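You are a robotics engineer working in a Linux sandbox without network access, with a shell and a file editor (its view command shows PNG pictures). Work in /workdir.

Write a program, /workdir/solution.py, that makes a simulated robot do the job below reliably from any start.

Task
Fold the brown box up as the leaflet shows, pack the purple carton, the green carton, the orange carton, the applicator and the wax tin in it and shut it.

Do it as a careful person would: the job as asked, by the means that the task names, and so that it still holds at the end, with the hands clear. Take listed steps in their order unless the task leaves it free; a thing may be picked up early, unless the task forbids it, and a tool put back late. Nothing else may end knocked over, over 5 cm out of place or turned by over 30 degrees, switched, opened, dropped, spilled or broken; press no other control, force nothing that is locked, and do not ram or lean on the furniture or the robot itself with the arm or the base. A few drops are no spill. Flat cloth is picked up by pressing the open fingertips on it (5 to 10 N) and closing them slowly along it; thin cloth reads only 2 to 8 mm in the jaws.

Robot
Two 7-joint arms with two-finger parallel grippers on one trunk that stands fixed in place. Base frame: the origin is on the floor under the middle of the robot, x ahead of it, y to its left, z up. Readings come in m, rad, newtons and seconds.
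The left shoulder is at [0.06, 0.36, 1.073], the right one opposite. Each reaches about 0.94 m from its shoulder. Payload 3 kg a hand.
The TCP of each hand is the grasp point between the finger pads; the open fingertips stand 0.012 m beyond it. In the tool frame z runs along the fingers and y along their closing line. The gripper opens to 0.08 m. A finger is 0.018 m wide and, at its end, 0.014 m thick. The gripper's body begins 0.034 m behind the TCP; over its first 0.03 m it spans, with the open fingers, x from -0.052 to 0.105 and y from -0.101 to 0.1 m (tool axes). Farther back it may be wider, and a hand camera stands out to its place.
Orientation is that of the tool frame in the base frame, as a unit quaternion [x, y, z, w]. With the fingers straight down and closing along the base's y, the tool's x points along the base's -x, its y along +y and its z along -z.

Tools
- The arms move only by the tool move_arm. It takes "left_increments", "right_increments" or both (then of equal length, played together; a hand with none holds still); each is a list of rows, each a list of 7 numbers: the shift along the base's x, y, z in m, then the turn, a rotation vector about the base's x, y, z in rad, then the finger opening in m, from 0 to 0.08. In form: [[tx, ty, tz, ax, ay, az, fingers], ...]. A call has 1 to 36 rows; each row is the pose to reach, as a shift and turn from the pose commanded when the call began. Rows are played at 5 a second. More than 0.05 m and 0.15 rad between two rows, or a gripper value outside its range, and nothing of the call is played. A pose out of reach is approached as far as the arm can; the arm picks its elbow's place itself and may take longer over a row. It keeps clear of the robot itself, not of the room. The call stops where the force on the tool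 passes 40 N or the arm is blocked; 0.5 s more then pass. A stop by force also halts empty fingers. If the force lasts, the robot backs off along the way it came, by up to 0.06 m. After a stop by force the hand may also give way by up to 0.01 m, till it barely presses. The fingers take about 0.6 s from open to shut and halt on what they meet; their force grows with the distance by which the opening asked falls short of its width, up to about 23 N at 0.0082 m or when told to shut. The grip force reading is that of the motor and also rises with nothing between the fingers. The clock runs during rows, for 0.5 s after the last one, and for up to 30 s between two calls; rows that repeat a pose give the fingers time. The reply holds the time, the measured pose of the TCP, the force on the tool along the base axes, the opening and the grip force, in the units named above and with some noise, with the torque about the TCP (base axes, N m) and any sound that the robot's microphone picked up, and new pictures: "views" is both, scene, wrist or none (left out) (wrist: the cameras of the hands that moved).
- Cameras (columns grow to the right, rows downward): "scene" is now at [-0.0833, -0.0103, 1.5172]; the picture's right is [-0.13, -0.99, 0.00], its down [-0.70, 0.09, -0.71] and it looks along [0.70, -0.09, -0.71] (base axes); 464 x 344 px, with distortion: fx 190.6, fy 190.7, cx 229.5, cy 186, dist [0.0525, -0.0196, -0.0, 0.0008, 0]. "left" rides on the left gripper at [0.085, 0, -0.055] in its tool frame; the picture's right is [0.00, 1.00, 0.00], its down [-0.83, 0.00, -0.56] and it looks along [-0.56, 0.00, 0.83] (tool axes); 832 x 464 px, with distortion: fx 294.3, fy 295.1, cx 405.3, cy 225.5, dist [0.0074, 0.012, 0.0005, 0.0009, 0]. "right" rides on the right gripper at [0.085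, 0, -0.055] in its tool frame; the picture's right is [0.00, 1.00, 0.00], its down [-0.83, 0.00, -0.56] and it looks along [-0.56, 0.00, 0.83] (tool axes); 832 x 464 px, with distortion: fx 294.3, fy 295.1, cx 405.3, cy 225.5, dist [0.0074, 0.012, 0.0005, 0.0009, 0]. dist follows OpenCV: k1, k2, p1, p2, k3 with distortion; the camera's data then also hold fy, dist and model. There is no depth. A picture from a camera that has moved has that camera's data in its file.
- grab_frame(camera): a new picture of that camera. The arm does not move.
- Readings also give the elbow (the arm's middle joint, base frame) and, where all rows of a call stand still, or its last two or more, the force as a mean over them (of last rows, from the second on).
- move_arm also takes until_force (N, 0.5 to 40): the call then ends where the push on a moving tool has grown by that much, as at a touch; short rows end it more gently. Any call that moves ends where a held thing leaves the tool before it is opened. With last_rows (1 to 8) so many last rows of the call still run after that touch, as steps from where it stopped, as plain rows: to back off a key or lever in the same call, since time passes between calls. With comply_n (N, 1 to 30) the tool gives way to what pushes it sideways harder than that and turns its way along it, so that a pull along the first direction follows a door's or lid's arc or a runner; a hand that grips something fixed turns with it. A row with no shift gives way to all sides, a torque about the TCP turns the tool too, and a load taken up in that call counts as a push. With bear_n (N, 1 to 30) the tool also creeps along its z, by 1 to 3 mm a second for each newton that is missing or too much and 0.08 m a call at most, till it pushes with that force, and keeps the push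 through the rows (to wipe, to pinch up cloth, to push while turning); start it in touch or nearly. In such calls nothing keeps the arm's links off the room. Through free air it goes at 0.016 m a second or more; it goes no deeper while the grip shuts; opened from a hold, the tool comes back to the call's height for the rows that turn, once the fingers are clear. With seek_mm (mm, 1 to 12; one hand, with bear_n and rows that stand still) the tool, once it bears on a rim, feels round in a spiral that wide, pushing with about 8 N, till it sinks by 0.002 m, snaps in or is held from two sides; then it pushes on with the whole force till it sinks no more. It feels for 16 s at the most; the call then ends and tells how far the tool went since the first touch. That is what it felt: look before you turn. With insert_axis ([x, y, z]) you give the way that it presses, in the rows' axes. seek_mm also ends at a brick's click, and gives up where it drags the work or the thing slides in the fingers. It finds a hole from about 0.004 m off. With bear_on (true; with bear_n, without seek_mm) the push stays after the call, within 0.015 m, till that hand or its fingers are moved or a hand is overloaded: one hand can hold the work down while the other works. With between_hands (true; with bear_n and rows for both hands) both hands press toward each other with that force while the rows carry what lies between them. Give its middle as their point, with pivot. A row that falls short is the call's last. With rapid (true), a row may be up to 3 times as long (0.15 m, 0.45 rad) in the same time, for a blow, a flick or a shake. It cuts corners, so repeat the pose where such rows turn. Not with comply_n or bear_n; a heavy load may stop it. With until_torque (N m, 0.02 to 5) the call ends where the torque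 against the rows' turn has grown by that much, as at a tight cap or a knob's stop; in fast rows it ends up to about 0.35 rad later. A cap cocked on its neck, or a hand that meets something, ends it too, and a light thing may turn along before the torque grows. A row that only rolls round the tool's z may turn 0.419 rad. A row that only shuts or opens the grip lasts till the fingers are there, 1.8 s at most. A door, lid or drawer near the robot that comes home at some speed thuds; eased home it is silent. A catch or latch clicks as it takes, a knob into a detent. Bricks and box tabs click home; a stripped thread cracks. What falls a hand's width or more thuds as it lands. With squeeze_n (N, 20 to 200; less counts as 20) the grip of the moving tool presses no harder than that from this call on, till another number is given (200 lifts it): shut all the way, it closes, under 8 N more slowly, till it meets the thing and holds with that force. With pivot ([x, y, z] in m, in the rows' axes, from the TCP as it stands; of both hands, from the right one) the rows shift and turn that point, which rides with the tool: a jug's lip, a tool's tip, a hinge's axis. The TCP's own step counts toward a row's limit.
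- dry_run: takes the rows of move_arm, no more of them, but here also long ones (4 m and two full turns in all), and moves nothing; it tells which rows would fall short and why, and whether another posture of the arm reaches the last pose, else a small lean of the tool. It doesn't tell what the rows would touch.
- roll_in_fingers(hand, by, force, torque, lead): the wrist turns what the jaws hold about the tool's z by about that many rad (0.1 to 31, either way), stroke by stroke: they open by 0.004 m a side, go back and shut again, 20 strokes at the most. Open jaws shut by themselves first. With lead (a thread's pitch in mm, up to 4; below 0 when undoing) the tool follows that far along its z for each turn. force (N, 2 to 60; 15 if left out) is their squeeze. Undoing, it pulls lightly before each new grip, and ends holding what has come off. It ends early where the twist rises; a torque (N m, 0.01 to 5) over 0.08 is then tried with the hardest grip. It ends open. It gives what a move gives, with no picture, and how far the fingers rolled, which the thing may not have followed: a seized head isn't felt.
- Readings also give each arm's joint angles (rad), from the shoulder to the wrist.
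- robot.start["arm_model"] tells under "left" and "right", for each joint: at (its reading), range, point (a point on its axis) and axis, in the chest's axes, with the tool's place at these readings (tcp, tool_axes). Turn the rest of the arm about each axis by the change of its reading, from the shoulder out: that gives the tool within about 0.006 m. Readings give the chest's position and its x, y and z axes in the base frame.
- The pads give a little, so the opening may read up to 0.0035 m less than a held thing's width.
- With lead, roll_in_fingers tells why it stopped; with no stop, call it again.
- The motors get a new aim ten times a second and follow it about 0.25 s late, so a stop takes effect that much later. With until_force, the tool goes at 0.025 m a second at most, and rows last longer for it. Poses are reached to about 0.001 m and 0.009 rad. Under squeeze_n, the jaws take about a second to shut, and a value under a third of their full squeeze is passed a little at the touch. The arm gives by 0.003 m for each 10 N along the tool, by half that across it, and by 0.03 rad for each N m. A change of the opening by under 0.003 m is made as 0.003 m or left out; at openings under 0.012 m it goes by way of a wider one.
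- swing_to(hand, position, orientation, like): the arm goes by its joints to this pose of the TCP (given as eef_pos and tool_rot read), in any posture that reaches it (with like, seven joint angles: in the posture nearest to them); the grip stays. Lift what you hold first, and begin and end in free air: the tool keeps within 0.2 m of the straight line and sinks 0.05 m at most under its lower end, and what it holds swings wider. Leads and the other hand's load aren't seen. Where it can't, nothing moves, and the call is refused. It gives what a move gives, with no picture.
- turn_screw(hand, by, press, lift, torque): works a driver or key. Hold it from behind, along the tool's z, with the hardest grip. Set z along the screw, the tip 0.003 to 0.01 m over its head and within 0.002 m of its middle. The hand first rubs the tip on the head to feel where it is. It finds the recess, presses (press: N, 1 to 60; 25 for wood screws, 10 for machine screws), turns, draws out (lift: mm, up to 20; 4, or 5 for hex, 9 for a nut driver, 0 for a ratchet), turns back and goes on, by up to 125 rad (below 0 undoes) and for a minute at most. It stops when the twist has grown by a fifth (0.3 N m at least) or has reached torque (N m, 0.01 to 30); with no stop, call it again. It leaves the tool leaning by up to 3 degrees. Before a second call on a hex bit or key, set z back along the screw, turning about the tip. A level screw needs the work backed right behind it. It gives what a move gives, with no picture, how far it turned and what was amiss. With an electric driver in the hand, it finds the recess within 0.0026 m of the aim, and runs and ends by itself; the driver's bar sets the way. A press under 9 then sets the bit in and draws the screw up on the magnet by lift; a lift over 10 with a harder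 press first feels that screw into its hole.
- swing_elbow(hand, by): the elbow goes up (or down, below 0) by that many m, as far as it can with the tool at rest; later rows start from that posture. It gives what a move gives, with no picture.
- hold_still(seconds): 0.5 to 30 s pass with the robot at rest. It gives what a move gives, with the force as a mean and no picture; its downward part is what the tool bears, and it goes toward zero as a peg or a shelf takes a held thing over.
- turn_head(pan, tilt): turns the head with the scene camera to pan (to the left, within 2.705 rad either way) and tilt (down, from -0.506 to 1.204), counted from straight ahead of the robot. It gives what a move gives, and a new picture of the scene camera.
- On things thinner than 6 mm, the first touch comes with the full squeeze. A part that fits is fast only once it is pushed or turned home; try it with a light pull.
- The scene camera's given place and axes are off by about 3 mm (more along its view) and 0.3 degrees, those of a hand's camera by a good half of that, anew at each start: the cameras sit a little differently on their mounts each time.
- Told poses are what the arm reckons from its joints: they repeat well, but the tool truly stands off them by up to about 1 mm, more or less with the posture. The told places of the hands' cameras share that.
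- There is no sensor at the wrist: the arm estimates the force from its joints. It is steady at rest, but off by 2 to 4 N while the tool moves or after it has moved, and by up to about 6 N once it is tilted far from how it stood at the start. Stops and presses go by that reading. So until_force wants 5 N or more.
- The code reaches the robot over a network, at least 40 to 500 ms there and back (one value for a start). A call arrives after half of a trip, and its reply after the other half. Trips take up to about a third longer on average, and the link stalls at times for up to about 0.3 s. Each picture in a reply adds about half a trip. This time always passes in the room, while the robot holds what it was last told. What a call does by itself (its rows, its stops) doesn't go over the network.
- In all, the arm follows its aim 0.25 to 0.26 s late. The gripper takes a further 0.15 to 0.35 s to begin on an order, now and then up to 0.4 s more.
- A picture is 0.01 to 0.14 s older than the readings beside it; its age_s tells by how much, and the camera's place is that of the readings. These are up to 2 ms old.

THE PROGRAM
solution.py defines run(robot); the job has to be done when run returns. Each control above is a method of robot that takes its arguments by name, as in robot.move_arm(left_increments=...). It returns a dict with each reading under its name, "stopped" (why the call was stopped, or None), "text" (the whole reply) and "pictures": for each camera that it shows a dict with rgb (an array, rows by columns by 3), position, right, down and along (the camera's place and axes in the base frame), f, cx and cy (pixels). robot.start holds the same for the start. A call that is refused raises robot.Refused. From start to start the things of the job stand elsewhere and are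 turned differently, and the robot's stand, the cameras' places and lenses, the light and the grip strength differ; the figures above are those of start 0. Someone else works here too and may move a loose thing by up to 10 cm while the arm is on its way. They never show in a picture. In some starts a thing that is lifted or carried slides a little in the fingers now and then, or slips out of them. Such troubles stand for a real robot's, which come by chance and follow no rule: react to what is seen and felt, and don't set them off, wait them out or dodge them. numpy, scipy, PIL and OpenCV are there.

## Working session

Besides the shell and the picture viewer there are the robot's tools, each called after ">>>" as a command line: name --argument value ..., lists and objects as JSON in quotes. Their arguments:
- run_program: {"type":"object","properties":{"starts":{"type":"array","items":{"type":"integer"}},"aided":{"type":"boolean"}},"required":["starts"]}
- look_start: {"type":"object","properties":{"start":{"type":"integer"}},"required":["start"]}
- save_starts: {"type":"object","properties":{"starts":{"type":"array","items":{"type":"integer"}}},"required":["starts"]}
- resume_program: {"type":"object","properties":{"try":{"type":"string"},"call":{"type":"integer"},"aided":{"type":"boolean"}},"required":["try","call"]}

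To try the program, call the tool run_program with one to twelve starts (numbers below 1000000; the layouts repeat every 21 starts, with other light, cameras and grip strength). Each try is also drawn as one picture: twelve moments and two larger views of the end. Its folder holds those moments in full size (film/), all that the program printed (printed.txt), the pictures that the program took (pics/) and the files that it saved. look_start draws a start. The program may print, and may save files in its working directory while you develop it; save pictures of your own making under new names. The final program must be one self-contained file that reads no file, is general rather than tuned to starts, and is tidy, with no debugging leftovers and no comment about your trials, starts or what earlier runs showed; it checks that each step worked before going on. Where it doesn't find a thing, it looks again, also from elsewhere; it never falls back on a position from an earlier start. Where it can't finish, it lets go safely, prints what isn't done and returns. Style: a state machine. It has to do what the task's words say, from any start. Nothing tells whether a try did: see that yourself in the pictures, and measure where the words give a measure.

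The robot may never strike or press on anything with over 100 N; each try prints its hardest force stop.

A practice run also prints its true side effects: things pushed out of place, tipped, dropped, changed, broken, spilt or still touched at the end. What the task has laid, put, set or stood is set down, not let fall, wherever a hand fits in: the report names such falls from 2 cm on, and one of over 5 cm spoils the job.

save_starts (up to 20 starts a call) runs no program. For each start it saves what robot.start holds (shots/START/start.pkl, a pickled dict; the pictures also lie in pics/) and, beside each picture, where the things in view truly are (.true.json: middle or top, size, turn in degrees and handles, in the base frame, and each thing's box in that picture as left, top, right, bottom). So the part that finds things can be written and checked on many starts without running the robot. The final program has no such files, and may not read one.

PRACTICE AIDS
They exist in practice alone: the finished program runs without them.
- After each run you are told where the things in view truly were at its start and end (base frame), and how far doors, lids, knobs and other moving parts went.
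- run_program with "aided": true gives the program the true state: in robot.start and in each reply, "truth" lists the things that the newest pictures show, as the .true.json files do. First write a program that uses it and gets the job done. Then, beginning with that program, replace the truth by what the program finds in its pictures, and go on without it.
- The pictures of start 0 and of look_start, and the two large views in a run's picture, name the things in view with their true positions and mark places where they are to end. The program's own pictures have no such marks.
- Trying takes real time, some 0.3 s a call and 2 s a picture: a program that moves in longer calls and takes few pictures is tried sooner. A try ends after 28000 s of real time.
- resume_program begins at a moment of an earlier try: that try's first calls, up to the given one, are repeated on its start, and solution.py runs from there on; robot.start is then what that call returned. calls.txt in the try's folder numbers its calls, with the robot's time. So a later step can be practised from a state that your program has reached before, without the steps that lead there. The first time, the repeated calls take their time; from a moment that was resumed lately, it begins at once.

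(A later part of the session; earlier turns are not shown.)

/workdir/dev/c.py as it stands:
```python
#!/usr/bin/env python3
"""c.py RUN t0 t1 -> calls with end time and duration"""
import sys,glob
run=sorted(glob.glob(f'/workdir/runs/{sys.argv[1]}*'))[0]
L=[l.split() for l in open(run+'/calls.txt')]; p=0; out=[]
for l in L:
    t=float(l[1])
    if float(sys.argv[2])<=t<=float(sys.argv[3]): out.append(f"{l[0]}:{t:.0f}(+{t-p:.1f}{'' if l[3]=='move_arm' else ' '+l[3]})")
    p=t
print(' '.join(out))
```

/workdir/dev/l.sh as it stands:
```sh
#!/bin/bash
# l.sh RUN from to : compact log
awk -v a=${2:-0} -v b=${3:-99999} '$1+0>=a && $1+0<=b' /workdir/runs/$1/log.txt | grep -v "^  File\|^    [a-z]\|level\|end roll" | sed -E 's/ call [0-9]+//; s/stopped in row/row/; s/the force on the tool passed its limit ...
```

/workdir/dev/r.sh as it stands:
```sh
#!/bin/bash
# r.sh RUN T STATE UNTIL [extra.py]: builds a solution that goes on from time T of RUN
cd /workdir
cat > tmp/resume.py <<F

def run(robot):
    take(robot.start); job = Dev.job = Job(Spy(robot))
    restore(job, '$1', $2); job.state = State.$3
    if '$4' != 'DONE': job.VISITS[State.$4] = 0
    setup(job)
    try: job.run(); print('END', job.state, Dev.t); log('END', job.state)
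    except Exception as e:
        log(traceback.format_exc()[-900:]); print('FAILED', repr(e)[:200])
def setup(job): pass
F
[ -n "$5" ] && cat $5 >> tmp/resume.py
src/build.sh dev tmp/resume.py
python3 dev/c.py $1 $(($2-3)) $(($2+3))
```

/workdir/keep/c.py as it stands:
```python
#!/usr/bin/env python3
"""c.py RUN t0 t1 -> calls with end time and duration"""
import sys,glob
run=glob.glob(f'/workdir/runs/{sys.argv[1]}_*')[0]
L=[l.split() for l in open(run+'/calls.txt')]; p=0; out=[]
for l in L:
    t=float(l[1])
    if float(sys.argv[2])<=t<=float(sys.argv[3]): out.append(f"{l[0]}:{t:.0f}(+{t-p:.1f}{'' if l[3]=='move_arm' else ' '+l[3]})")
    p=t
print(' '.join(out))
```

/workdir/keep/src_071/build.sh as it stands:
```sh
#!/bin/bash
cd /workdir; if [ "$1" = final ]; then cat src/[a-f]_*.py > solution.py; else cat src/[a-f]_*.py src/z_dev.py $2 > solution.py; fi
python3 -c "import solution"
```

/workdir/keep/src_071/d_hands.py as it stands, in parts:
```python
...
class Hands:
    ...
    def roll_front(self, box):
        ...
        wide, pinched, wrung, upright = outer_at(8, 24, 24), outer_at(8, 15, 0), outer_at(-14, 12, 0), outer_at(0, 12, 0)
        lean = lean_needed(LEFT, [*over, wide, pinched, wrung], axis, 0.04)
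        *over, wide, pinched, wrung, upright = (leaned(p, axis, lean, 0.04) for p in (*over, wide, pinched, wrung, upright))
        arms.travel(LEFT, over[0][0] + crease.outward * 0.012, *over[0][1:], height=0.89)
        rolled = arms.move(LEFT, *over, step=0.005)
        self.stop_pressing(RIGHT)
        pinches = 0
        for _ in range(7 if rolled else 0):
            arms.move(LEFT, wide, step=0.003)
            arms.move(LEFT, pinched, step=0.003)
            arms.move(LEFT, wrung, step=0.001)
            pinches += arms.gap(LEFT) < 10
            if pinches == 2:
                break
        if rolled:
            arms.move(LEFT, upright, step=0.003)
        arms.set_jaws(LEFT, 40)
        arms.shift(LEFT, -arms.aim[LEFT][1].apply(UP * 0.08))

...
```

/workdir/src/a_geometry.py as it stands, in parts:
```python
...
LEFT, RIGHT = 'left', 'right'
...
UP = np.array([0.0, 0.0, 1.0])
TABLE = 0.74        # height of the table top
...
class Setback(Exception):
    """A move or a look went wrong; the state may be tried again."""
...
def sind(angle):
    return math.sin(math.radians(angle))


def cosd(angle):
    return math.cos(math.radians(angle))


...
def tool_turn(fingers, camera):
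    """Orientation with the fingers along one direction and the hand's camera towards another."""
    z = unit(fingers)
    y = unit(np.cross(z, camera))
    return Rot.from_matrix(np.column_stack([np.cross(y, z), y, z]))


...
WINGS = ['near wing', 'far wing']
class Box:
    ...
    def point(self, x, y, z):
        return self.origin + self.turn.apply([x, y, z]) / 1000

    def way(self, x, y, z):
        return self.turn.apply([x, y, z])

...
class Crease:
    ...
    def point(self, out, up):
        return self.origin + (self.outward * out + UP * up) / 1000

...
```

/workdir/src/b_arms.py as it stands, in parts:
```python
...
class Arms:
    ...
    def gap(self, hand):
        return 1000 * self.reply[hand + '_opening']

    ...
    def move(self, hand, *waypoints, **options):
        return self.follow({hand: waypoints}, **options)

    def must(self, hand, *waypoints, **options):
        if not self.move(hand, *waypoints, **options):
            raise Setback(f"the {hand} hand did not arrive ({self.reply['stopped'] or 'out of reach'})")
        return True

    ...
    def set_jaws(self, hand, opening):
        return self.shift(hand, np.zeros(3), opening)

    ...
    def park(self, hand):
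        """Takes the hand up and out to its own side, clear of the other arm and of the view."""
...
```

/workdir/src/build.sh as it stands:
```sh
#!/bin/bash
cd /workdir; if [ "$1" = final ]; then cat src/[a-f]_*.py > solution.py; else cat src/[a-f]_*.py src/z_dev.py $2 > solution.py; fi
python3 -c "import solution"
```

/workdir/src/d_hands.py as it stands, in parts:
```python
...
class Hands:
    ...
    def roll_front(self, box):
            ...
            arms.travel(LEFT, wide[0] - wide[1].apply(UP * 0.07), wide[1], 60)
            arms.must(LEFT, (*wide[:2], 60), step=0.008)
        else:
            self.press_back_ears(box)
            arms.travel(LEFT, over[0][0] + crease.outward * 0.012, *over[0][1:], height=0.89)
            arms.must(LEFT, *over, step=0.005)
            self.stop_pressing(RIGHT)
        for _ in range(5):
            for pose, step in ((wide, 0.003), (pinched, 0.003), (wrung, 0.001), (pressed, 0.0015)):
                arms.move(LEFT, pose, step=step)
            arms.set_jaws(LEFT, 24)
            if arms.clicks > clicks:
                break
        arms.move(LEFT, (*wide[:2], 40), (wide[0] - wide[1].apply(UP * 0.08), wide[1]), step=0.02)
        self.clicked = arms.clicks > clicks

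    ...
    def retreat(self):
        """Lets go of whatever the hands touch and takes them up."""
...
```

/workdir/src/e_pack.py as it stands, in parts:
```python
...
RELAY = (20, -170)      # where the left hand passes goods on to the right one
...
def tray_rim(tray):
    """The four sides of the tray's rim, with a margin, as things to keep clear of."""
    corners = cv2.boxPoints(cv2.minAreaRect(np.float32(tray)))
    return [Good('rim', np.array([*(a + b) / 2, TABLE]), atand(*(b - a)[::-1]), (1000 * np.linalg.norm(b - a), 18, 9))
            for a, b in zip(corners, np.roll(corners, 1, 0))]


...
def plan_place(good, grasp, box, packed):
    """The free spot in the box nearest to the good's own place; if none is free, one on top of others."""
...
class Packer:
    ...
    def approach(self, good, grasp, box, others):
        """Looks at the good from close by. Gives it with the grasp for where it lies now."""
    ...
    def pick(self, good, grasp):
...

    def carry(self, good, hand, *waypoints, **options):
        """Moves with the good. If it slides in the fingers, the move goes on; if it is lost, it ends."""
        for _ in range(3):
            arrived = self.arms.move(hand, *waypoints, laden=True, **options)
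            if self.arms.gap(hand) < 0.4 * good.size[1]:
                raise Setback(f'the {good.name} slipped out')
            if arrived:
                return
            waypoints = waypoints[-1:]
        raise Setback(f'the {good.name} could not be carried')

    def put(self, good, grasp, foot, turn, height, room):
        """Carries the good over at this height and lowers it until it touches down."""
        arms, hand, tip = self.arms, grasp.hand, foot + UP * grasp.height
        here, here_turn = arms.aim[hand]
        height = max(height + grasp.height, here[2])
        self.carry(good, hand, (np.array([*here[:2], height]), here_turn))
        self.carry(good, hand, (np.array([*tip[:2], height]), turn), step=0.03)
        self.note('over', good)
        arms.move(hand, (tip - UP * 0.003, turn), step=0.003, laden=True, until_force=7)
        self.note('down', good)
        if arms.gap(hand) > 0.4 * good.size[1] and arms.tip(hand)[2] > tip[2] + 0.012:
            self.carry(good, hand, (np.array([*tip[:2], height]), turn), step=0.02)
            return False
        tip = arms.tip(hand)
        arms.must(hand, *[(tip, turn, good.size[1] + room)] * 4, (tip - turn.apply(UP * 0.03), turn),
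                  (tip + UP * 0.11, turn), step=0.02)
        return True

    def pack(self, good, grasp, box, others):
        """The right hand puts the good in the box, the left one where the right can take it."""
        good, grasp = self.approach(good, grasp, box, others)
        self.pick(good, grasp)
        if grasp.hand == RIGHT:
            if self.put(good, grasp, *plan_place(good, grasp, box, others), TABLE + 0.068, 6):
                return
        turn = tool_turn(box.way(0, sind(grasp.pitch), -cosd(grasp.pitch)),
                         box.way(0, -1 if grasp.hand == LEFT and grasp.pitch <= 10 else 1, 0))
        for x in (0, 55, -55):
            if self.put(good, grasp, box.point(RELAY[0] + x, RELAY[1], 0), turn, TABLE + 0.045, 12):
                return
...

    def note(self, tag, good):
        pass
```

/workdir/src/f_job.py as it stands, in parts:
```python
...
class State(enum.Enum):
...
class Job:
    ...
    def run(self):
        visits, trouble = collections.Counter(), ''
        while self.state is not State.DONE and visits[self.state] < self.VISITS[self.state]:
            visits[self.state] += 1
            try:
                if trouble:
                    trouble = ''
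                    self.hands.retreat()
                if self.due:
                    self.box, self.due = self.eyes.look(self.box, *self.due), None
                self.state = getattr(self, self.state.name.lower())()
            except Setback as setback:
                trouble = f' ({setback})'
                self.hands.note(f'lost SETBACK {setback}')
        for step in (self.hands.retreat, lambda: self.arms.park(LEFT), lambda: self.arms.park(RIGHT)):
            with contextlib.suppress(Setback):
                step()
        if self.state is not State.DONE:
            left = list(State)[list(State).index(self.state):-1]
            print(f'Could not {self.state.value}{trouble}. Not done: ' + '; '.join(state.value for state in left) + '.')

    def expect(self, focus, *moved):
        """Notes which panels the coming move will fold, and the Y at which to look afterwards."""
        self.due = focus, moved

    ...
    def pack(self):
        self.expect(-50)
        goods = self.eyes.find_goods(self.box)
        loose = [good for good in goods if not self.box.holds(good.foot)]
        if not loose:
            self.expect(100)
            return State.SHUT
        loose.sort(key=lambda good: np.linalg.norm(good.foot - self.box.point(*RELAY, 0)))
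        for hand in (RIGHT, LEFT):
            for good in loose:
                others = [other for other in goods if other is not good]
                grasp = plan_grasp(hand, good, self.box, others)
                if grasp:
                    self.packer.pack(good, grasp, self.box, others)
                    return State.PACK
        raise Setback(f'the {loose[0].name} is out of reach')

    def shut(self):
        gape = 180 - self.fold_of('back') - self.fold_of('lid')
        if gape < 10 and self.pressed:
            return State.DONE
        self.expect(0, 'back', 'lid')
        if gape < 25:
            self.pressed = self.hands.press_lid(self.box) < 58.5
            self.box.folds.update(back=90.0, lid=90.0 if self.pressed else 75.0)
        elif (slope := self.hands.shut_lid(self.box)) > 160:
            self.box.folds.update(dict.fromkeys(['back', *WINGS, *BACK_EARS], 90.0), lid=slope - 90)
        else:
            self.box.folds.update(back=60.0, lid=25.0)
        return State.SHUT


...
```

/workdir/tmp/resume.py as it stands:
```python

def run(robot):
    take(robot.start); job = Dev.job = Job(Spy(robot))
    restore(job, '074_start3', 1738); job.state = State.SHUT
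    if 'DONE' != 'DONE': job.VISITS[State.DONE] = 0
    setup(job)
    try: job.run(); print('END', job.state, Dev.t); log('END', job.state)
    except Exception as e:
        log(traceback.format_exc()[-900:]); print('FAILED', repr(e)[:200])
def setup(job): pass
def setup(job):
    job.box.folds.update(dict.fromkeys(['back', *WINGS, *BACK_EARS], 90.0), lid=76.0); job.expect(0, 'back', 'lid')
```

```bash
cd /workdir && python3 - <<'E'
p='src/e_pack.py'; s=open(p).read()
s=s.replace("(1000 * np.linalg.norm(b - a), 18, 9))","(1000 * np.linalg.norm(b - a), 18, 10))")
i=s.index("    def carry(self, good, hand"); j=s.index("    def note(self, tag, good)")
s=s[:i]+'''    def carry(self, good, hand, *waypoints, **options):
        """Moves with the good, and on if it slides in the fingers. Tells whether it arrived."""
        for _ in range(3):
            arrived = self.arms.move(hand, *waypoints, laden=True, **options)
            if self.arms.gap(hand) < 0.4 * good.size[1]:
                raise Setback(f'the {good.name} slipped out')
            if arrived:
                return True
            waypoints = waypoints[-1:]
        return False

    def put(self, good, grasp, foot, turn, over, room=12, slack=0.012):
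        """Carries the good so high over the table and lowers it until it touches down.

        If that is more than the slack too early, the good stays in the hand. Tells whether it was set down.
        """
        arms, hand, tip = self.arms, grasp.hand, foot + UP * grasp.height
        here, here_turn = arms.aim[hand]
        height = max(TABLE + over + grasp.height, here[2])
        if not (self.carry(good, hand, (np.array([*here[:2], height]), here_turn))
                and self.carry(good, hand, (np.array([*tip[:2], height]), turn), step=0.03)):
            return False
        self.note('over', good)
        arms.move(hand, (tip - UP * 0.003, turn), step=0.003, laden=True, until_force=7)
        self.note('down', good)
        if arms.gap(hand) > 0.4 * good.size[1] and arms.tip(hand)[2] > tip[2] + slack:
            self.carry(good, hand, (np.array([*tip[:2], height]), turn), step=0.02)
            return False
        tip = arms.tip(hand)
        arms.must(hand, *[(tip, turn, good.size[1] + room)] * 4, (tip - turn.apply(UP * 0.03), turn),
                  (tip + UP * 0.11, turn), step=0.02)
        return True

    def pack(self, good, grasp, box, others):
        """The right hand puts the good in the box, the left one where the right can take it."""
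        good, grasp = self.approach(good, grasp, box, others)
        self.pick(good, grasp)
        if grasp.hand == RIGHT and self.put(good, grasp, *plan_place(good, grasp, box, others), 0.074, 6):
            return
        ahead = -1 if grasp.hand == LEFT and grasp.pitch <= 10 else 1
        turn = tool_turn(box.way(0, ahead * sind(grasp.pitch), -cosd(grasp.pitch)), box.way(0, ahead, 0))
        for x in (0, 55, -55):
            if self.put(good, grasp, box.point(RELAY[0] + x, RELAY[1], 0), turn, 0.045):
                return
        self.put(good, grasp, grasp.tip - UP * grasp.height, grasp.turn, 0.045, slack=0.05)
        raise Setback(f'no room to set the {good.name} down')

'''+s[j:]
open(p,'w').write(s)
p='src/f_job.py'; s=open(p).read()
old="""                others = [other for other in goods if other is not good]
"""
new="""                others = [other for other in goods if other is not good] + tray_rim(self.eyes.room.tray)
"""
assert old in s; s=s.replace(old,new)
old="""                    self.hands.retreat()
                if self.due:"""
new="""                    self.withdraw()
                if self.due:"""
assert old in s; s=s.replace(old,new)
old="""        for step in (self.hands.retreat, lambda: self.arms.park(LEFT), lambda: self.arms.park(RIGHT)):
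            with contextlib.suppress(Setback):
                step()
        if self.state"""
new="""        self.withdraw()
        if self.state"""
assert old in s; s=s.replace(old,new)
old="""    def expect(self, focus, *moved):"""
new="""    def withdraw(self):
        \"\"\"Lets go and parks both hands, as far as they can.\"\"\"
        for step in (self.hands.retreat, lambda: self.arms.park(LEFT), lambda: self.arms.park(RIGHT)):
            with contextlib.suppress(Setback):
                step()

    def expect(self, focus, *moved):"""
s=s.replace(old,new)
old="""        if gape < 10 and self.pressed:
            return State.DONE
        self.expect(0, 'back', 'lid')
"""
new="""        self.expect(0, 'back', 'lid')
        if gape < 10 and self.pressed:
            if min(map(self.fold_of, WINGS)) < 25:
                raise Setback('a wing of the lid lies outside the box')
            return State.DONE
"""
assert old in s; s=s.replace(old,new)
open(p,'w').write(s)
E
python3 tmp/p1.py | grep -E "^(0|3|4|7) |STUCK"; dev/r.sh 074_start1 1079 LOCK FLAP; dev/l.sh 074_start1 1000 1200
```

```text
0  ['app l', 'wax l', 'ora l', 'gre l', 'pur lp25 h10 r5 s-43'] 0.6s
3  ['wax r', 'app r', 'ora l', 'gre l', 'pur lp5 h9 r-3 s0'] 0.1s
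4  ['pur r', 'gre r', 'ora l', 'app lp0 h12 r12 s0', 'wax lp40 h10 r0 s-0'] 0.2s
7  ['ora l', 'gre l', 'app l', 'pur lp0 h12 r15 s0', 'wax l'] 0.2s
441:1078(+3.9) 442:1078(+0.0 grab_frame)

 1008 STOP row 27 (right hand): 40N |  (0.626,-0.229,-0.3) WT=51
 1020 carry |  (0.628,-0.189,+0.2)
 1051 pull_front
 1057 moved purple carton [0.588, 0.091, 0.757] -> [0.591, 0.084, 0.757] -86.0 1 |  (0.628,-0.189,+0.8) FW=31 RS=83 RBE=47 LS=82 LBE=50 E:FW-3
 1078 roll_front
 1104 STOP row 5 (left hand): the held thing left the tool; the commanded p |  (0.622,-0.188,+0.8) FW=52 IW=62 RS=85 RFE=84 RBE=44 LS=85 E:FW+4 E:WT-28 E:IW+25 E:RFE+8 E:LFE+8
 1155 roll_front
```

>>> resume_program --try "074_start1" --call 442 --aided true

```text
start 1: the program ran to its end; ended at 1163 s after 30 calls; force stops 0; side effects: none; picture: runs/079_start1/film.png
truly, at the start (base frame, m): brown box middle [0.668, -0.23, 0.741], turned 160.0 degrees; purple carton middle [0.588, 0.091, 0.757], turned -87.0 degrees; brown box inside top [0.668, -0.232, 0.743], turned 160.0 degrees; green carton middle [0.653, 0.095, 0.753], turned -87.0 degrees; orange carton middle [0.717, 0.099, 0.754], turned -87.0 degrees; applicator middle [0.776, 0.102, 0.755], turned -87.0 degrees; wax tin middle [0.841, 0.106, 0.754], turned -87.0 degrees; brown box right side middle [0.548, -0.186, 0.741], turned to -0.0 degrees (shut 90.0, open 0.0); brown box right back ear middle [0.508, -0.296, 0.741], turned to 0.0 degrees (shut 90.0, open 0.0); brown box right front ear middle [0.589, -0.076, 0.741], turned to -0.0 degrees (shut 90.0, open 0.0); brown box back wall middle [0.627, -0.341, 0.741], turned to -0.0 degrees (shut 90.0, open 0.0); brown box front wall middle [0.709, -0.119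, 0.741], turned to -0.0 degrees (shut 90.0, open 0.0); brown box right lid wing middle [0.477, -0.41, 0.741], turned to 0.0 degrees (shut 90.0, open 0.0); blue goods tray middle [0.713, 0.099, 0.744], turned -87.0 degrees; brown box wall top middle [0.72, -0.091, 0.741], turned to -0.0 degrees (shut 90.0, open 0.0); brown box lid middle [0.588, -0.447, 0.741], turned to -0.0 degrees (shut 90.0, open 0.0)
truly, at the end (base frame, m): brown box middle [0.628, -0.201, 0.742], turned -179.0 degrees; purple carton middle [0.591, 0.083, 0.757], turned -86.0 degrees; brown box inside top [0.628, -0.203, 0.743], turned -179.0 degrees; green carton middle [0.653, 0.095, 0.753], turned -87.0 degrees; orange carton middle [0.717, 0.098, 0.754], turned -87.0 degrees; applicator middle [0.776, 0.102, 0.755], turned -87.0 degrees; wax tin middle [0.841, 0.106, 0.754], turned -87.0 degrees; brown box right lid wing middle [0.514, -0.438, 0.742], turned to 0.1 degrees (shut 90.0, open 0.0); brown box lid flap middle [0.634, -0.541, 0.742], turned to 0.0 degrees (shut 90.0, open 0.0); brown box lid middle [0.632, -0.433, 0.741], turned to 0.1 degrees (shut 90.0, open 0.0); teal towel middle [0.698, -0.72, 0.759], its own corners [[0.714, -0.713, 0.741], [0.76, -0.8, 0.741], [0.714, -0.752, 0.791], [0.6, -0.624, 0.741]], 29% lying open; brown box right back ear middle [0.551, -0.31, 0.768], turned to 49.7 degrees (shut 90.0, open 0.0); brown box left lid wing middle [0.75, -0.434, 0.742], turned to 0.1 degrees (shut 90.0, open 0.0); brown box back wall middle [0.63, -0.32, 0.742], turned to -0.1 degrees (shut 90.0, open 0.0); brown box left back ear middle [0.709, -0.307, 0.768], turned to 50.8 degrees (shut 90.0, open 0.0)
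truly, parts that move: brown box right side turns from 90 (shut) to 0 (open) degrees: -0 at the start, -0 to 90.1 on the way, 89.5 at the end; brown box right back ear turns from 90 (shut) to 0 (open) degrees: 0 at the start, 0 to 49.7 on the way, 49.7 at the end; brown box right front ear turns from 90 (shut) to 0 (open) degrees: -0 at the start, -0 to 90 on the way, 89.6 at the end; brown box back wall turns from 90 (shut) to 0 (open) degrees: -0 at the start, -1.2 to 2.3 on the way, -0.1 at the end; brown box front wall turns from 90 (shut) to 0 (open) degrees: -0 at the start, -0 to 90.5 on the way, 89.5 at the end; brown box right lid wing turns from 90 (shut) to 0 (open) degrees: 0 at the start, 0 to 0.1 on the way, 0.1 at the end; brown box wall top turns from 90 (shut) to 0 (open) degrees: -0 at the start, -0 to 98 on the way, 92 at the end; brown box lid turns from 90 (shut) to 0 (open) degrees: -0 at the start, -0.1 to 0.1 on the way, 0.1 at the end
Could not fold the lid's flap. Not done: fold the lid's flap; fold the lid's wings; raise the back wall; pack the goods; shut the lid.
END State.FLAP 1162.8
```

```bash
cd /workdir && dev/l.sh 079_start1; cat runs/079_start1/calls.txt | tail -32 | cut -c1-110
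```

```text
 1078 roll_front
 1102 STOP row 1 (left hand): the held thing left the tool; the commanded p
 1112 short left [ 0.583 -0.102 0.743] by 0.017 0.01 stretch 0.620 F [ 1. -1. 1.] ['roll_front', 'set_jaws', 'shift', 'move'] [1.056, 0.93, -0.4, 1.532, 0.456, 0.768, 0.489]
 1113 SOUND heard: click, click
 1122 short left [ 0.583 -0.121 0.832] by 0.013 0.01 stretch 0.644 F [ 0. -1. 1.] ['lock', 'g', 'roll_front', 'move'] [1.101, 0.908, -0.449, 1.393, 0.304, 1.019, 0.623]
 1133 parked left [-2.06 0.69 2.02 2.51 -0.7 1.09 -1.13] |  (0.628,-0.202,+0.8) FW=90 WT=92 IW=87 RS=90 RFE=90 RBE=50 LS=90 LFE=90 LBE=51
 1141 press_ridge
 1155 -> 54.80098387996658
 1163 parked right [-2.15 0.82 1.78 2.31 -0.87 1.22 -1.46]
 1163 END State.FLAP
441 1077.8 s move_arm
442 1077.8 s grab_frame
443 1082.2 s move_arm
444 1084.6 s move_arm
445 1086.0 s move_arm
446 1091.1 s move_arm
447 1098.9 s move_arm
448 1100.6 s move_arm
449 1101.5 s move_arm
450 1103.9 s move_arm
451 1105.4 s move_arm
452 1107.0 s move_arm
453 1110.0 s move_arm
454 1111.8 s move_arm
455 1113.2 s move_arm
456 1114.7 s move_arm
457 1115.9 s move_arm
458 1118.3 s move_arm
459 1120.4 s move_arm
460 1122.2 s move_arm
461 1127.0 s move_arm
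462 1132.9 s swing_to
463 1136.4 s move_arm
464 1136.5 s grab_frame
465 1141.1 s move_arm
466 1141.2 s grab_frame
467 1148.2 s move_arm
468 1153.0 s move_arm
469 1154.6 s move_arm
470 1155.6 s move_arm
471 1158.6 s move_arm
472 1162.8 s move_arm
```

```bash
cd /workdir && dev/r.sh 074_start1 1155 LOCK FLAP
```

```text
481:1155(+3.8) 482:1156(+0.1 grab_frame)
```

>>> resume_program --try "074_start1" --call 482 --aided true

```text
start 1: the program ran to its end; ended at 1239 s after 34 calls; force stops 1, the hardest at 40 N; side effects: none; picture: runs/080_start1/film.png
truly, at the start (base frame, m): brown box middle [0.668, -0.23, 0.741], turned 160.0 degrees; purple carton middle [0.588, 0.091, 0.757], turned -87.0 degrees; brown box inside top [0.668, -0.232, 0.743], turned 160.0 degrees; green carton middle [0.653, 0.095, 0.753], turned -87.0 degrees; orange carton middle [0.717, 0.099, 0.754], turned -87.0 degrees; applicator middle [0.776, 0.102, 0.755], turned -87.0 degrees; wax tin middle [0.841, 0.106, 0.754], turned -87.0 degrees; brown box right side middle [0.548, -0.186, 0.741], turned to -0.0 degrees (shut 90.0, open 0.0); brown box right back ear middle [0.508, -0.296, 0.741], turned to 0.0 degrees (shut 90.0, open 0.0); brown box right front ear middle [0.589, -0.076, 0.741], turned to -0.0 degrees (shut 90.0, open 0.0); brown box back wall middle [0.627, -0.341, 0.741], turned to -0.0 degrees (shut 90.0, open 0.0); brown box front wall middle [0.709, -0.119, 0.741], turned to -0.0 degrees (shut 90.0, open 0.0); brown box right lid wing middle [0.477, -0.41, 0.741], turned to 0.0 degrees (shut 90.0, open 0.0); blue goods tray middle [0.713, 0.099, 0.744], turned -87.0 degrees; brown box wall top middle [0.72, -0.091, 0.741], turned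 to -0.0 degrees (shut 90.0, open 0.0); brown box lid middle [0.588, -0.447, 0.741], turned to -0.0 degrees (shut 90.0, open 0.0)
truly, at the end (base frame, m): brown box middle [0.622, -0.195, 0.742], turned -179.0 degrees; purple carton middle [0.591, 0.083, 0.757], turned -86.0 degrees; brown box inside top [0.622, -0.197, 0.743], turned -179.0 degrees; green carton middle [0.653, 0.095, 0.753], turned -87.0 degrees; orange carton middle [0.717, 0.098, 0.754], turned -87.0 degrees; applicator middle [0.776, 0.102, 0.755], turned -87.0 degrees; wax tin middle [0.841, 0.106, 0.754], turned -87.0 degrees; brown box lid flap middle [0.625, -0.535, 0.742], turned to 0.3 degrees (shut 90.0, open 0.0); brown box right lid wing middle [0.506, -0.431, 0.742], turned to 0.0 degrees (shut 90.0, open 0.0); brown box lid middle [0.624, -0.426, 0.741], turned to 0.0 degrees (shut 90.0, open 0.0); teal towel middle [0.698, -0.72, 0.759], its own corners [[0.714, -0.713, 0.741], [0.76, -0.8, 0.741], [0.714, -0.752, 0.791], [0.6, -0.624, 0.741]], 29% lying open; brown box right back ear middle [0.541, -0.305, 0.768], turned to 43.5 degrees (shut 90.0, open 0.0); brown box left lid wing middle [0.742, -0.428, 0.742], turned to 0.4 degrees (shut 90.0, open 0.0); brown box back wall middle [0.623, -0.313, 0.742], turned to -0.1 degrees (shut 90.0, open 0.0); brown box left back ear middle [0.703, -0.302, 0.768], turned to 48.4 degrees (shut 90.0, open 0.0)
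truly, parts that move: brown box right side turns from 90 (shut) to 0 (open) degrees: -0 at the start, -0 to 90.9 on the way, 89.5 at the end; brown box right back ear turns from 90 (shut) to 0 (open) degrees: 0 at the start, 0 to 46.7 on the way, 43.5 at the end; brown box right front ear turns from 90 (shut) to 0 (open) degrees: -0 at the start, -0 to 91.9 on the way, 89.6 at the end; brown box back wall turns from 90 (shut) to 0 (open) degrees: -0 at the start, -3.7 to 2.7 on the way, -0.1 at the end; brown box front wall turns from 90 (shut) to 0 (open) degrees: -0 at the start, -0 to 90.6 on the way, 89.5 at the end; brown box right lid wing turns from 90 (shut) to 0 (open) degrees: 0 at the start, 0 to 0.1 on the way, 0 at the end; brown box wall top turns from 90 (shut) to 0 (open) degrees: -0 at the start, -0 to 97.6 on the way, 90.9 at the end; brown box lid turns from 90 (shut) to 0 (open) degrees: -0 at the start, -2.1 to 0.1 on the way, 0 at the end
Could not fold the lid's flap. Not done: fold the lid's flap; fold the lid's wings; raise the back wall; pack the goods; shut the lid.
END State.FLAP 1239.2
```

```bash
cd /workdir && dev/l.sh 080_start1
```

```text
 1156 roll_front
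 1189 short left [ 0.583 -0.102 0.743] by 0.011 0.01 stretch 0.620 F [-1. -1. 3.] ['roll_front', 'set_jaws', 'shift', 'move'] [1.295, 1.08, -0.721, 1.489, 0.841, 0.894, 0.307]
 1197 short left [ 0.583 -0.102 0.743] by 0.009 0.01 stretch 0.620 F [0. 0. 1.] ['roll_front', 'set_jaws', 'shift', 'move'] [1.278, 1.073, -0.7, 1.491, 0.826, 0.878, 0.305]
 1198 SOUND heard: click, click
 1204 STOP row 9 (left hand): 40N
 1211 parked left [ 2.28 0.41 -2.39 2.55 0.35 0.93 -1.94] |  (0.621,-0.195,+0.6) FW=90 WT=91 IW=88 RS=90 RFE=90 RBE=44 LS=90 LFE=90 LBE=48
 1218 press_ridge
 1231 -> 54.80175173023349
 1239 parked right [-2.13 0.86 1.78 2.3 -0.9 1.25 -1.44]
 1239 END State.FLAP
```

```bash
cd /workdir && python3 - <<'E'
p='src/d_hands.py'; s=open(p).read()
old="""            for pose, step in ((wide, 0.003), (pinched, 0.003), (wrung, 0.001), (pressed, 0.0015)):
                arms.move(LEFT, pose, step=step)
            arms.set_jaws(LEFT, 24)
            if arms.clicks > clicks:
                break
"""
new="""            arms.move(LEFT, wide, step=0.003)
            if arms.clicks > clicks:
                break
            for pose, step in ((pinched, 0.003), (wrung, 0.001), (pressed, 0.0015)):
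                arms.move(LEFT, pose, step=step)
            arms.set_jaws(LEFT, 24)
"""
assert old in s; s=s.replace(old,new); open(p,'w').write(s)
E
src/build.sh dev
```

```text
(no output)
```

>>> run_program --starts '[2,4,6,7,9,42]' --aided true

```text
start 2: the program ran to its end; ended at 1943 s after 817 calls; force stops 21, the hardest at 40 N; side effects: none; picture: runs/081_start2/film.png
truly, at the start (base frame, m): brown box middle [0.669, -0.187, 0.741], turned 168.0 degrees; purple carton middle [0.617, 0.2, 0.757], turned -107.0 degrees; brown box inside top [0.668, -0.189, 0.743], turned 168.0 degrees; green carton middle [0.679, 0.18, 0.753], turned -107.0 degrees; orange carton middle [0.74, 0.161, 0.754], turned -107.0 degrees; applicator middle [0.797, 0.144, 0.755], turned -107.0 degrees; wax tin middle [0.859, 0.124, 0.754], turned -107.0 degrees; brown box right side middle [0.544, -0.16, 0.741], turned to -0.0 degrees (shut 90.0, open 0.0); brown box right back ear middle [0.519, -0.275, 0.741], turned to 0.0 degrees (shut 90.0, open 0.0); brown box back wall middle [0.644, -0.303, 0.741], turned to -0.0 degrees (shut 90.0, open 0.0); brown box right front ear middle [0.568, -0.045, 0.741], turned to -0.0 degrees (shut 90.0, open 0.0); blue goods tray middle [0.737, 0.162, 0.744], turned -107.0 degrees; brown box front wall middle [0.694, -0.071, 0.741], turned to -0.0 degrees (shut 90.0, open 0.0); brown box right lid wing middle [0.505, -0.392, 0.741], turned to 0.0 degrees (shut 90.0, open 0.0); brown box wall top middle [0.7, -0.042, 0.741], turned to -0.0 degrees (shut 90.0, open 0.0); brown box lid middle [0.621, -0.413, 0.741], turned to 0.0 degrees (shut 90.0, open 0.0)
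truly, at the end (base frame, m): brown box middle [0.629, -0.123, 0.742], turned -179.0 degrees; purple carton middle [0.617, 0.2, 0.757], turned -107.0 degrees; brown box inside top [0.629, -0.125, 0.743], turned -179.0 degrees; green carton middle [0.679, 0.18, 0.753], turned -107.0 degrees; orange carton middle [0.74, 0.161, 0.754], turned -107.0 degrees; applicator middle [0.797, 0.144, 0.755], turned -107.0 degrees; wax tin middle [0.859, 0.124, 0.754], turned -107.0 degrees; brown box lid flap middle [0.632, -0.457, 0.756], turned to 42.3 degrees (shut 90.0, open 0.0); teal towel middle [0.698, -0.671, 0.759], its own corners [[0.714, -0.663, 0.741], [0.76, -0.75, 0.741], [0.714, -0.702, 0.79], [0.592, -0.605, 0.741]], 28% lying open; brown box right lid wing middle [0.513, -0.359, 0.742], turned to 0.9 degrees (shut 90.0, open 0.0); brown box lid middle [0.631, -0.354, 0.741], turned to 0.0 degrees (shut 90.0, open 0.0); blue goods tray middle [0.737, 0.162, 0.744], turned -107.0 degrees; brown box right back ear middle [0.549, -0.233, 0.768], turned to 44.0 degrees (shut 90.0, open 0.0)
truly, parts that move: brown box right side turns from 90 (shut) to 0 (open) degrees: -0 at the start, -0 to 143.4 on the way, 89.5 at the end; brown box right back ear turns from 90 (shut) to 0 (open) degrees: 0 at the start, -19.8 to 94.7 on the way, 44 at the end; brown box back wall turns from 90 (shut) to 0 (open) degrees: -0 at the start, -2.9 to 2.3 on the way, -0 at the end; brown box right front ear turns from 90 (shut) to 0 (open) degrees: -0 at the start, -19.8 to 139.5 on the way, 89.6 at the end; brown box front wall turns from 90 (shut) to 0 (open) degrees: -0 at the start, -0.6 to 90.5 on the way, 89.5 at the end; brown box right lid wing turns from 90 (shut) to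 0 (open) degrees: 0 at the start, 0 to 0.9 on the way, 0.9 at the end; brown box wall top turns from 90 (shut) to 0 (open) degrees: -0 at the start, -0.1 to 131.1 on the way, 92.4 at the end; brown box lid turns from 90 (shut) to 0 (open) degrees: 0 at the start, -0.1 to 2.2 on the way, 0 at the end
Could not fold the lid's flap. Not done: fold the lid's flap; fold the lid's wings; raise the back wall; pack the goods; shut the lid.
END State.FLAP 1943.0

start 4: the program ran to its end; ended at 3023 s after 1250 calls; force stops 8, the hardest at 54 N; side effects: none; picture: runs/081_start4/film.png
truly, at the start (base frame, m): brown box middle [0.723, -0.262, 0.741], turned -178.0 degrees; purple carton middle [0.633, 0.044, 0.757], turned -91.0 degrees; brown box inside top [0.723, -0.264, 0.743], turned -178.0 degrees; green carton middle [0.698, 0.044, 0.753], turned -91.0 degrees; orange carton middle [0.762, 0.043, 0.754], turned -91.0 degrees; applicator middle [0.821, 0.043, 0.755], turned -91.0 degrees; wax tin middle [0.886, 0.042, 0.754], turned -91.0 degrees; blue goods tray middle [0.758, 0.043, 0.744], turned -91.0 degrees; brown box right side middle [0.595, -0.266, 0.741], turned to 0.0 degrees (shut 90.0, open 0.0); brown box right back ear middle [0.598, -0.383, 0.741], turned to 0.0 degrees (shut 90.0, open 0.0); brown box inner wall middle [0.718, -0.085, 0.741], turned to -0.0 degrees (shut 90.0, open 0.0); brown box right front ear middle [0.592, -0.148, 0.741], turned to -0.0 degrees (shut 90.0, open 0.0); brown box wall top middle [0.719, -0.114, 0.741], turned to -0.0 degrees (shut 90.0, open 0.0); brown box front wall middle [0.72, -0.144, 0.741], turned to -0.0 degrees (shut 90.0, open 0.0); brown box right lid wing middle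 [0.611, -0.5, 0.741], turned to 0.0 degrees (shut 90.0, open 0.0); brown box back wall middle [0.726, -0.38, 0.741], turned to -0.0 degrees (shut 90.0, open 0.0)
truly, at the end (base frame, m): brown box middle [0.707, -0.222, 0.741], turned 171.0 degrees; purple carton middle [0.765, -0.204, 0.756], turned -98.0 degrees; brown box inside top [0.707, -0.223, 0.743], turned 171.0 degrees; green carton middle [0.653, -0.257, 0.752], turned -99.0 degrees; orange carton middle [0.715, -0.199, 0.753], turned -99.0 degrees; applicator middle [0.663, -0.182, 0.754], turned -99.0 degrees; wax tin middle [0.741, -0.274, 0.753], turned -160.0 degrees; brown box right lid wing middle [0.571, -0.326, 0.864], turned to 7.9 degrees (shut 90.0, open 0.0); brown box lid flap middle [0.691, -0.322, 0.941], turned to 102.4 degrees (shut 90.0, open 0.0); brown box lid middle [0.686, -0.348, 0.861], turned to 55.1 degrees (shut 90.0, open 0.0); teal towel middle [0.748, -0.77, 0.759], its own corners [[0.764, -0.763, 0.741], [0.81, -0.85, 0.741], [0.764, -0.802, 0.791], [0.65, -0.674, 0.741]], 29% lying open; brown box back wall middle [0.689, -0.333, 0.758], turned to 38.3 degrees (shut 90.0, open 0.0); brown box left lid wing middle [0.803, -0.364, 0.864], turned to 9.0 degrees (shut 90.0, open 0.0)
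truly, parts that move: brown box right side turns from 90 (shut) to 0 (open) degrees: 0 at the start, 0 to 143.6 on the way, 90.1 at the end; brown box right back ear turns from 90 (shut) to 0 (open) degrees: 0 at the start, -20.3 to 150.2 on the way, 87 at the end; brown box inner wall turns from 90 (shut) to 0 (open) degrees: -0 at the start, -1.4 to 109.2 on the way, 90.9 at the end; brown box right front ear turns from 90 (shut) to 0 (open) degrees: -0 at the start, -20.4 to 137.2 on the way, 89.6 at the end; brown box wall top turns from 90 (shut) to 0 (open) degrees: -0 at the start, -0.1 to 124.8 on the way, 88.3 at the end; brown box front wall turns from 90 (shut) to 0 (open) degrees: -0 at the start, -0.1 to 90.6 on the way, 89.5 at the end; brown box right lid wing turns from 90 (shut) to 0 (open) degrees: 0 at the start, -10.6 to 94.6 on the way, 7.9 at the end; brown box back wall turns from 90 (shut) to 0 (open) degrees: -0 at the start, -2.9 to 51.9 on the way, 38.3 at the end
END State.DONE 3023.2

start 6: the program ran to its end; ended at 1976 s after 797 calls; force stops 3, the hardest at 42 N; side effects: none; picture: runs/081_start6/film.png
truly, at the start (base frame, m): brown box middle [0.703, -0.117, 0.741], turned -164.0 degrees; purple carton middle [0.848, 0.216, 0.757], turned 107.0 degrees; brown box inside top [0.703, -0.118, 0.743], turned -164.0 degrees; green carton middle [0.786, 0.197, 0.753], turned 107.0 degrees; orange carton middle [0.724, 0.178, 0.754], turned 107.0 degrees; applicator middle [0.668, 0.161, 0.755], turned 107.0 degrees; wax tin middle [0.606, 0.142, 0.754], turned 107.0 degrees; brown box right side middle [0.579, -0.152, 0.741], turned to 0.0 degrees (shut 90.0, open 0.0); brown box right back ear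 middle [0.612, -0.265, 0.741], turned to 0.0 degrees (shut 90.0, open 0.0); brown box right front ear middle [0.547, -0.039, 0.741], turned to -0.0 degrees (shut 90.0, open 0.0); blue goods tray middle [0.728, 0.179, 0.744], turned 107.0 degrees; brown box back wall middle [0.735, -0.23, 0.741], turned to -0.0 degrees (shut 90.0, open 0.0); brown box front wall middle [0.67, -0.003, 0.741], turned to -0.0 degrees (shut 90.0, open 0.0); brown box inner wall middle [0.654, 0.054, 0.741], turned to -0.0 degrees (shut 90.0, open 0.0); brown box right lid wing middle [0.653, -0.375, 0.741], turned to 0.0 degrees (shut 90.0, open 0.0); brown box wall top middle [0.662, 0.026, 0.741], turned to -0.0 degrees (shut 90.0, open 0.0)
truly, at the end (base frame, m): brown box middle [0.632, -0.183, 0.741], turned -174.0 degrees; purple carton middle [0.681, -0.152, 0.756], turned 96.0 degrees; teal towel middle [0.698, -0.67, 0.759], its own corners [[0.714, -0.663, 0.741], [0.76, -0.75, 0.741], [0.714, -0.702, 0.791], [0.597, -0.578, 0.741]], 29% lying open; blue goods tray middle [0.728, 0.179, 0.744], turned 107.0 degrees; brown box back wall middle [0.642, -0.273, 0.768], turned to 90.5 degrees (shut 90.0, open 0.0)
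truly, parts that move: brown box right side turns from 90 (shut) to 0 (open) degrees: 0 at the start, 0 to 142.3 on the way, 89.6 at the end; brown box right back ear turns from 90 (shut) to 0 (open) degrees: 0 at the start, -16.7 to 148.5 on the way, 90 at the end; brown box right front ear turns from 90 (shut) to 0 (open) degrees: -0 at the start, -16.7 to 142.9 on the way, 89.6 at the end; brown box back wall turns from 90 (shut) to 0 (open) degrees: -0 at the start, -3.7 to 90.5 on the way, 90.5 at the end; brown box front wall turns from 90 (shut) to 0 (open) degrees: -0 at the start, -0.2 to 90.5 on the way, 89.5 at the end; brown box inner wall turns from 90 (shut) to 0 (open) degrees: -0 at the start, -2.7 to 110.2 on the way, 89.3 at the end; brown box right lid wing turns from 90 (shut) to 0 (open) degrees: 0 at the start, 0 to 104 on the way, 88 at the end; brown box wall top turns from 90 (shut) to 0 (open) degrees: -0 at the start, -0.1 to 131.8 on the way, 89.9 at the end
END State.DONE 1975.8

start 7: the program ran to its end; ended at 1292 s after 481 calls; force stops 7, the hardest at 48 N; side effects: none; picture: runs/081_start7/film.png
truly, at the start (base frame, m): brown box middle [0.719, -0.225, 0.741], turned -180.0 degrees; purple carton middle [0.861, 0.108, 0.757], turned 58.0 degrees; brown box inside top [0.719, -0.226, 0.743], turned -180.0 degrees; green carton middle [0.806, 0.143, 0.753], turned 58.0 degrees; orange carton middle [0.752, 0.177, 0.754], turned 58.0 degrees; applicator middle [0.702, 0.208, 0.755], turned 58.0 degrees; wax tin middle [0.647, 0.243, 0.754], turned 58.0 degrees; blue goods tray middle [0.755, 0.174, 0.744], turned 58.0 degrees; brown box right side middle [0.59, -0.225, 0.741], turned to 0.0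 degrees (shut 90.0, open 0.0); brown box right front ear middle [0.591, -0.107, 0.741], turned to -0.0 degrees (shut 90.0, open 0.0); brown box right back ear middle [0.591, -0.342, 0.741], turned to 0.0 degrees (shut 90.0, open 0.0); brown box front wall middle [0.719, -0.106, 0.741], turned to -0.0 degrees (shut 90.0, open 0.0); brown box wall top middle [0.719, -0.077, 0.741], turned to -0.0 degrees (shut 90.0, open 0.0); brown box back wall middle [0.719, -0.343, 0.741], turned to -0.0 degrees (shut 90.0, open 0.0); brown box inner wall middle [0.719, -0.047, 0.741], turned to -0.0 degrees (shut 90.0, open 0.0); brown box right lid wing middle [0.601, -0.46, 0.741], turned to 0.0 degrees (shut 90.0, open 0.0)
truly, at the end (base frame, m): brown box middle [0.666, -0.194, 0.741], turned -179.0 degrees; purple carton middle [0.861, 0.108, 0.757], turned 58.0 degrees; brown box inside top [0.666, -0.195, 0.743], turned -179.0 degrees; green carton middle [0.806, 0.143, 0.753], turned 58.0 degrees; orange carton middle [0.752, 0.177, 0.754], turned 58.0 degrees; applicator middle [0.702, 0.208, 0.755], turned 58.0 degrees; wax tin middle [0.647, 0.243, 0.754], turned 58.0 degrees; brown box right lid wing middle [0.554, -0.431, 0.742], turned to 0.0 degrees (shut 90.0, open 0.0); brown box lid flap middle [0.674, -0.533, 0.742], turned to 0.1 degrees (shut 90.0, open 0.0); brown box lid middle [0.671, -0.425, 0.741], turned to -0.0 degrees (shut 90.0, open 0.0); teal towel middle [0.748, -0.72, 0.759], its own corners [[0.764, -0.713, 0.741], [0.81, -0.8, 0.741], [0.764, -0.752, 0.791], [0.65, -0.624, 0.741]], 29% lying open; brown box right back ear middle [0.587, -0.305, 0.769], turned to 44.4 degrees (shut 90.0, open 0.0); brown box back wall middle [0.669, -0.312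, 0.741], turned to 0.0 degrees (shut 90.0, open 0.0); blue goods tray middle [0.755, 0.174, 0.744], turned 58.0 degrees; brown box left lid wing middle [0.789, -0.425, 0.742], turned to 0.4 degrees (shut 90.0, open 0.0)
truly, parts that move: brown box right side turns from 90 (shut) to 0 (open) degrees: 0 at the start, -0.1 to 144 on the way, 88.3 at the end; brown box right front ear turns from 90 (shut) to 0 (open) degrees: -0 at the start, -21.4 to 138.3 on the way, 89.6 at the end; brown box right back ear turns from 90 (shut) to 0 (open) degrees: 0 at the start, -21.4 to 96.8 on the way, 44.4 at the end; brown box front wall turns from 90 (shut) to 0 (open) degrees: -0 at the start, -0.1 to 90.6 on the way, 89.4 at the end; brown box wall top turns from 90 (shut) to 0 (open) degrees: -0 at the start, -0.1 to 98.3 on the way, 71.3 at the end; brown box back wall turns from 90 (shut) to 0 (open) degrees: -0 at the start, -7 to 2.1 on the way, 0 at the end; brown box inner wall turns from 90 (shut) to 0 (open) degrees: -0 at the start, -1.4 to 112.4 on the way, 102.7 at the end; brown box right lid wing turns from 90 (shut) to 0 (open) degrees: 0 at the start, 0 to 0 on the way, 0 at the end
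Could not lock the front wall with its tabs (the left hand did not arrive (out of reach)). Not done: lock the front wall with its tabs; fold the lid's flap; fold the lid's wings; raise the back wall; pack the goods; shut the lid.
END State.LOCK 1291.9

start 9: the program ran to its end; ended at 2322 s after 894 calls; force stops 1, the hardest at 40 N; side effects: none; picture: runs/081_start9/film.png
truly, at the start (base frame, m): brown box middle [0.683, -0.227, 0.741], turned -171.0 degrees; purple carton middle [0.586, 0.068, 0.757], turned -85.0 degrees; brown box inside top [0.683, -0.229, 0.743], turned -171.0 degrees; green carton middle [0.65, 0.074, 0.753], turned -85.0 degrees; orange carton middle [0.714, 0.08, 0.754], turned -85.0 degrees; applicator middle [0.773, 0.086, 0.755], turned -85.0 degrees; wax tin middle [0.838, 0.092, 0.754], turned -85.0 degrees; brown box right side middle [0.556, -0.247, 0.741], turned to 0.0 degrees (shut 90.0, open 0.0); brown box back wall middle [0.701, -0.344, 0.741], turned to -0.0 degrees (shut 90.0, open 0.0); brown box right back ear middle [0.574, -0.363, 0.741], turned to 0.0 degrees (shut 90.0, open 0.0); brown box front wall middle [0.665, -0.11, 0.741], turned to -0.0 degrees (shut 90.0, open 0.0); blue goods tray middle [0.71, 0.08, 0.744], turned -85.0 degrees; brown box right front ear middle [0.538, -0.13, 0.741], turned to -0.0 degrees (shut 90.0, open 0.0); brown box wall top middle [0.66, -0.08, 0.741], turned to -0.0 degrees (shut 90.0, open 0.0); brown box left side middle [0.809, -0.207, 0.741], turned to 0.0 degrees (shut 90.0, open 0.0); brown box inner wall middle [0.656, -0.051, 0.741], turned to -0.0 degrees (shut 90.0, open 0.0)
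truly, at the end (base frame, m): brown box middle [0.635, -0.212, 0.741], turned -176.0 degrees; wax tin middle [0.678, -0.254, 0.753], turned 7.0 degrees; teal towel middle [0.698, -0.77, 0.759], its own corners [[0.714, -0.763, 0.741], [0.76, -0.85, 0.741], [0.714, -0.802, 0.791], [0.6, -0.674, 0.741]], 29% lying open; brown box back wall middle [0.642, -0.303, 0.768], turned to 90.5 degrees (shut 90.0, open 0.0)
truly, parts that move: brown box right side turns from 90 (shut) to 0 (open) degrees: 0 at the start, 0 to 143.6 on the way, 89.8 at the end; brown box back wall turns from 90 (shut) to 0 (open) degrees: -0 at the start, -2.8 to 90.5 on the way, 90.5 at the end; brown box right back ear turns from 90 (shut) to 0 (open) degrees: 0 at the start, -20.3 to 151.2 on the way, 90 at the end; brown box front wall turns from 90 (shut) to 0 (open) degrees: -0 at the start, -0.6 to 90.5 on the way, 89.5 at the end; brown box right front ear turns from 90 (shut) to 0 (open) degrees: -0 at the start, -20.3 to 140.1 on the way, 89.6 at the end; brown box wall top turns from 90 (shut) to 0 (open) degrees: -0 at the start, -0.1 to 136.7 on the way, 91.6 at the end; brown box left side turns from 90 (shut) to 0 (open) degrees: 0 at the start, 0 to 141.9 on the way, 89.4 at the end; brown box inner wall turns from 90 (shut) to 0 (open) degrees: -0 at the start, -3 to 108.4 on the way, 87.6 at the end
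END State.DONE 2321.5

start 42: the program ran to its end; ended at 3044 s after 1155 calls; force stops 2, the hardest at 45 N; side effects: care box on the floor; care coat on the floor; care clay on the floor; care swabs on the floor; care block on the floor; care wax on the floor; picture: runs/081_start42/film.png
truly, at the start (base frame, m): brown box middle [0.702, -0.223, 0.741], turned 176.0 degrees; purple carton middle [0.873, 0.088, 0.757], turned 68.0 degrees; brown box inside top [0.702, -0.224, 0.743], turned 176.0 degrees; green carton middle [0.813, 0.113, 0.753], turned 68.0 degrees; orange carton middle [0.753, 0.137, 0.754], turned 68.0 degrees; applicator middle [0.699, 0.16, 0.755], turned 68.0 degrees; wax tin middle [0.639, 0.184, 0.754], turned 68.0 degrees; brown box right side middle [0.574, -0.214, 0.741], turned to 0.0 degrees (shut 90.0, open 0.0); brown box right back ear middle [0.566, -0.331, 0.741], turned to 0.0 degrees (shut 90.0, open 0.0); brown box right front ear middle [0.583, -0.096, 0.741], turned to -0.0 degrees (shut 90.0, open 0.0); brown box back wall middle [0.694, -0.341, 0.741], turned to -0.0 degrees (shut 90.0, open 0.0); brown box front wall middle [0.711, -0.105, 0.741], turned to -0.0 degrees (shut 90.0, open 0.0); brown box right lid wing middle [0.568, -0.448, 0.741], turned to 0.0 degrees (shut 90.0, open 0.0); brown box wall top middle [0.713, -0.075, 0.741], turned to -0.0 degrees (shut 90.0, open 0.0); brown box inner wall middle [0.715, -0.046, 0.741], turned to -0.0 degrees (shut 90.0, open 0.0); brown box lid middle [0.686, -0.453, 0.741], turned to 0.0 degrees (shut 90.0, open 0.0)
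truly, at the end (base frame, m): brown box middle [0.488, -0.264, 0.103], turned 164.0 degrees; purple carton middle [0.377, -0.17, 0.014], turned -129.0 degrees; brown box inside top [0.486, -0.265, 0.103], turned 164.0 degrees; green carton middle [0.259, -0.203, 0.009], turned 23.0 degrees; orange carton middle [0.387, -0.227, 0.01], turned 54.0 degrees; applicator middle [0.437, -0.201, 0.019], turned 70.0 degrees; wax tin middle [-0.421, -0.29, 0.023], turned -150.0 degrees; teal towel middle [0.698, -0.77, 0.759], its own corners [[0.714, -0.763, 0.741], [0.76, -0.85, 0.741], [0.714, -0.802, 0.791], [0.6, -0.674, 0.741]], 29% lying open
truly, parts that move: brown box right side turns from 90 (shut) to 0 (open) degrees: 0 at the start, 0 to 142.8 on the way, 89.9 at the end; brown box right back ear turns from 90 (shut) to 0 (open) degrees: 0 at the start, -18 to 148.7 on the way, 90 at the end; brown box right front ear turns from 90 (shut) to 0 (open) degrees: -0 at the start, -18.1 to 139.6 on the way, 89.6 at the end; brown box back wall turns from 90 (shut) to 0 (open) degrees: -0 at the start, -3.8 to 85.7 on the way, 85.7 at the end; brown box front wall turns from 90 (shut) to 0 (open) degrees: -0 at the start, -0.7 to 90.5 on the way, 89.5 at the end; brown box right lid wing turns from 90 (shut) to 0 (open) degrees: 0 at the start, 0 to 143.1 on the way, 79 at the end; brown box wall top turns from 90 (shut) to 0 (open) degrees: -0 at the start, -0.1 to 134.5 on the way, 91.7 at the end; brown box inner wall turns from 90 (shut) to 0 (open) degrees: -0 at the start, -3.2 to 109.7 on the way, 87.5 at the end
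Could not shut the lid (the box is not found). Not done: shut the lid.
END State.SHUT 3044.1
```

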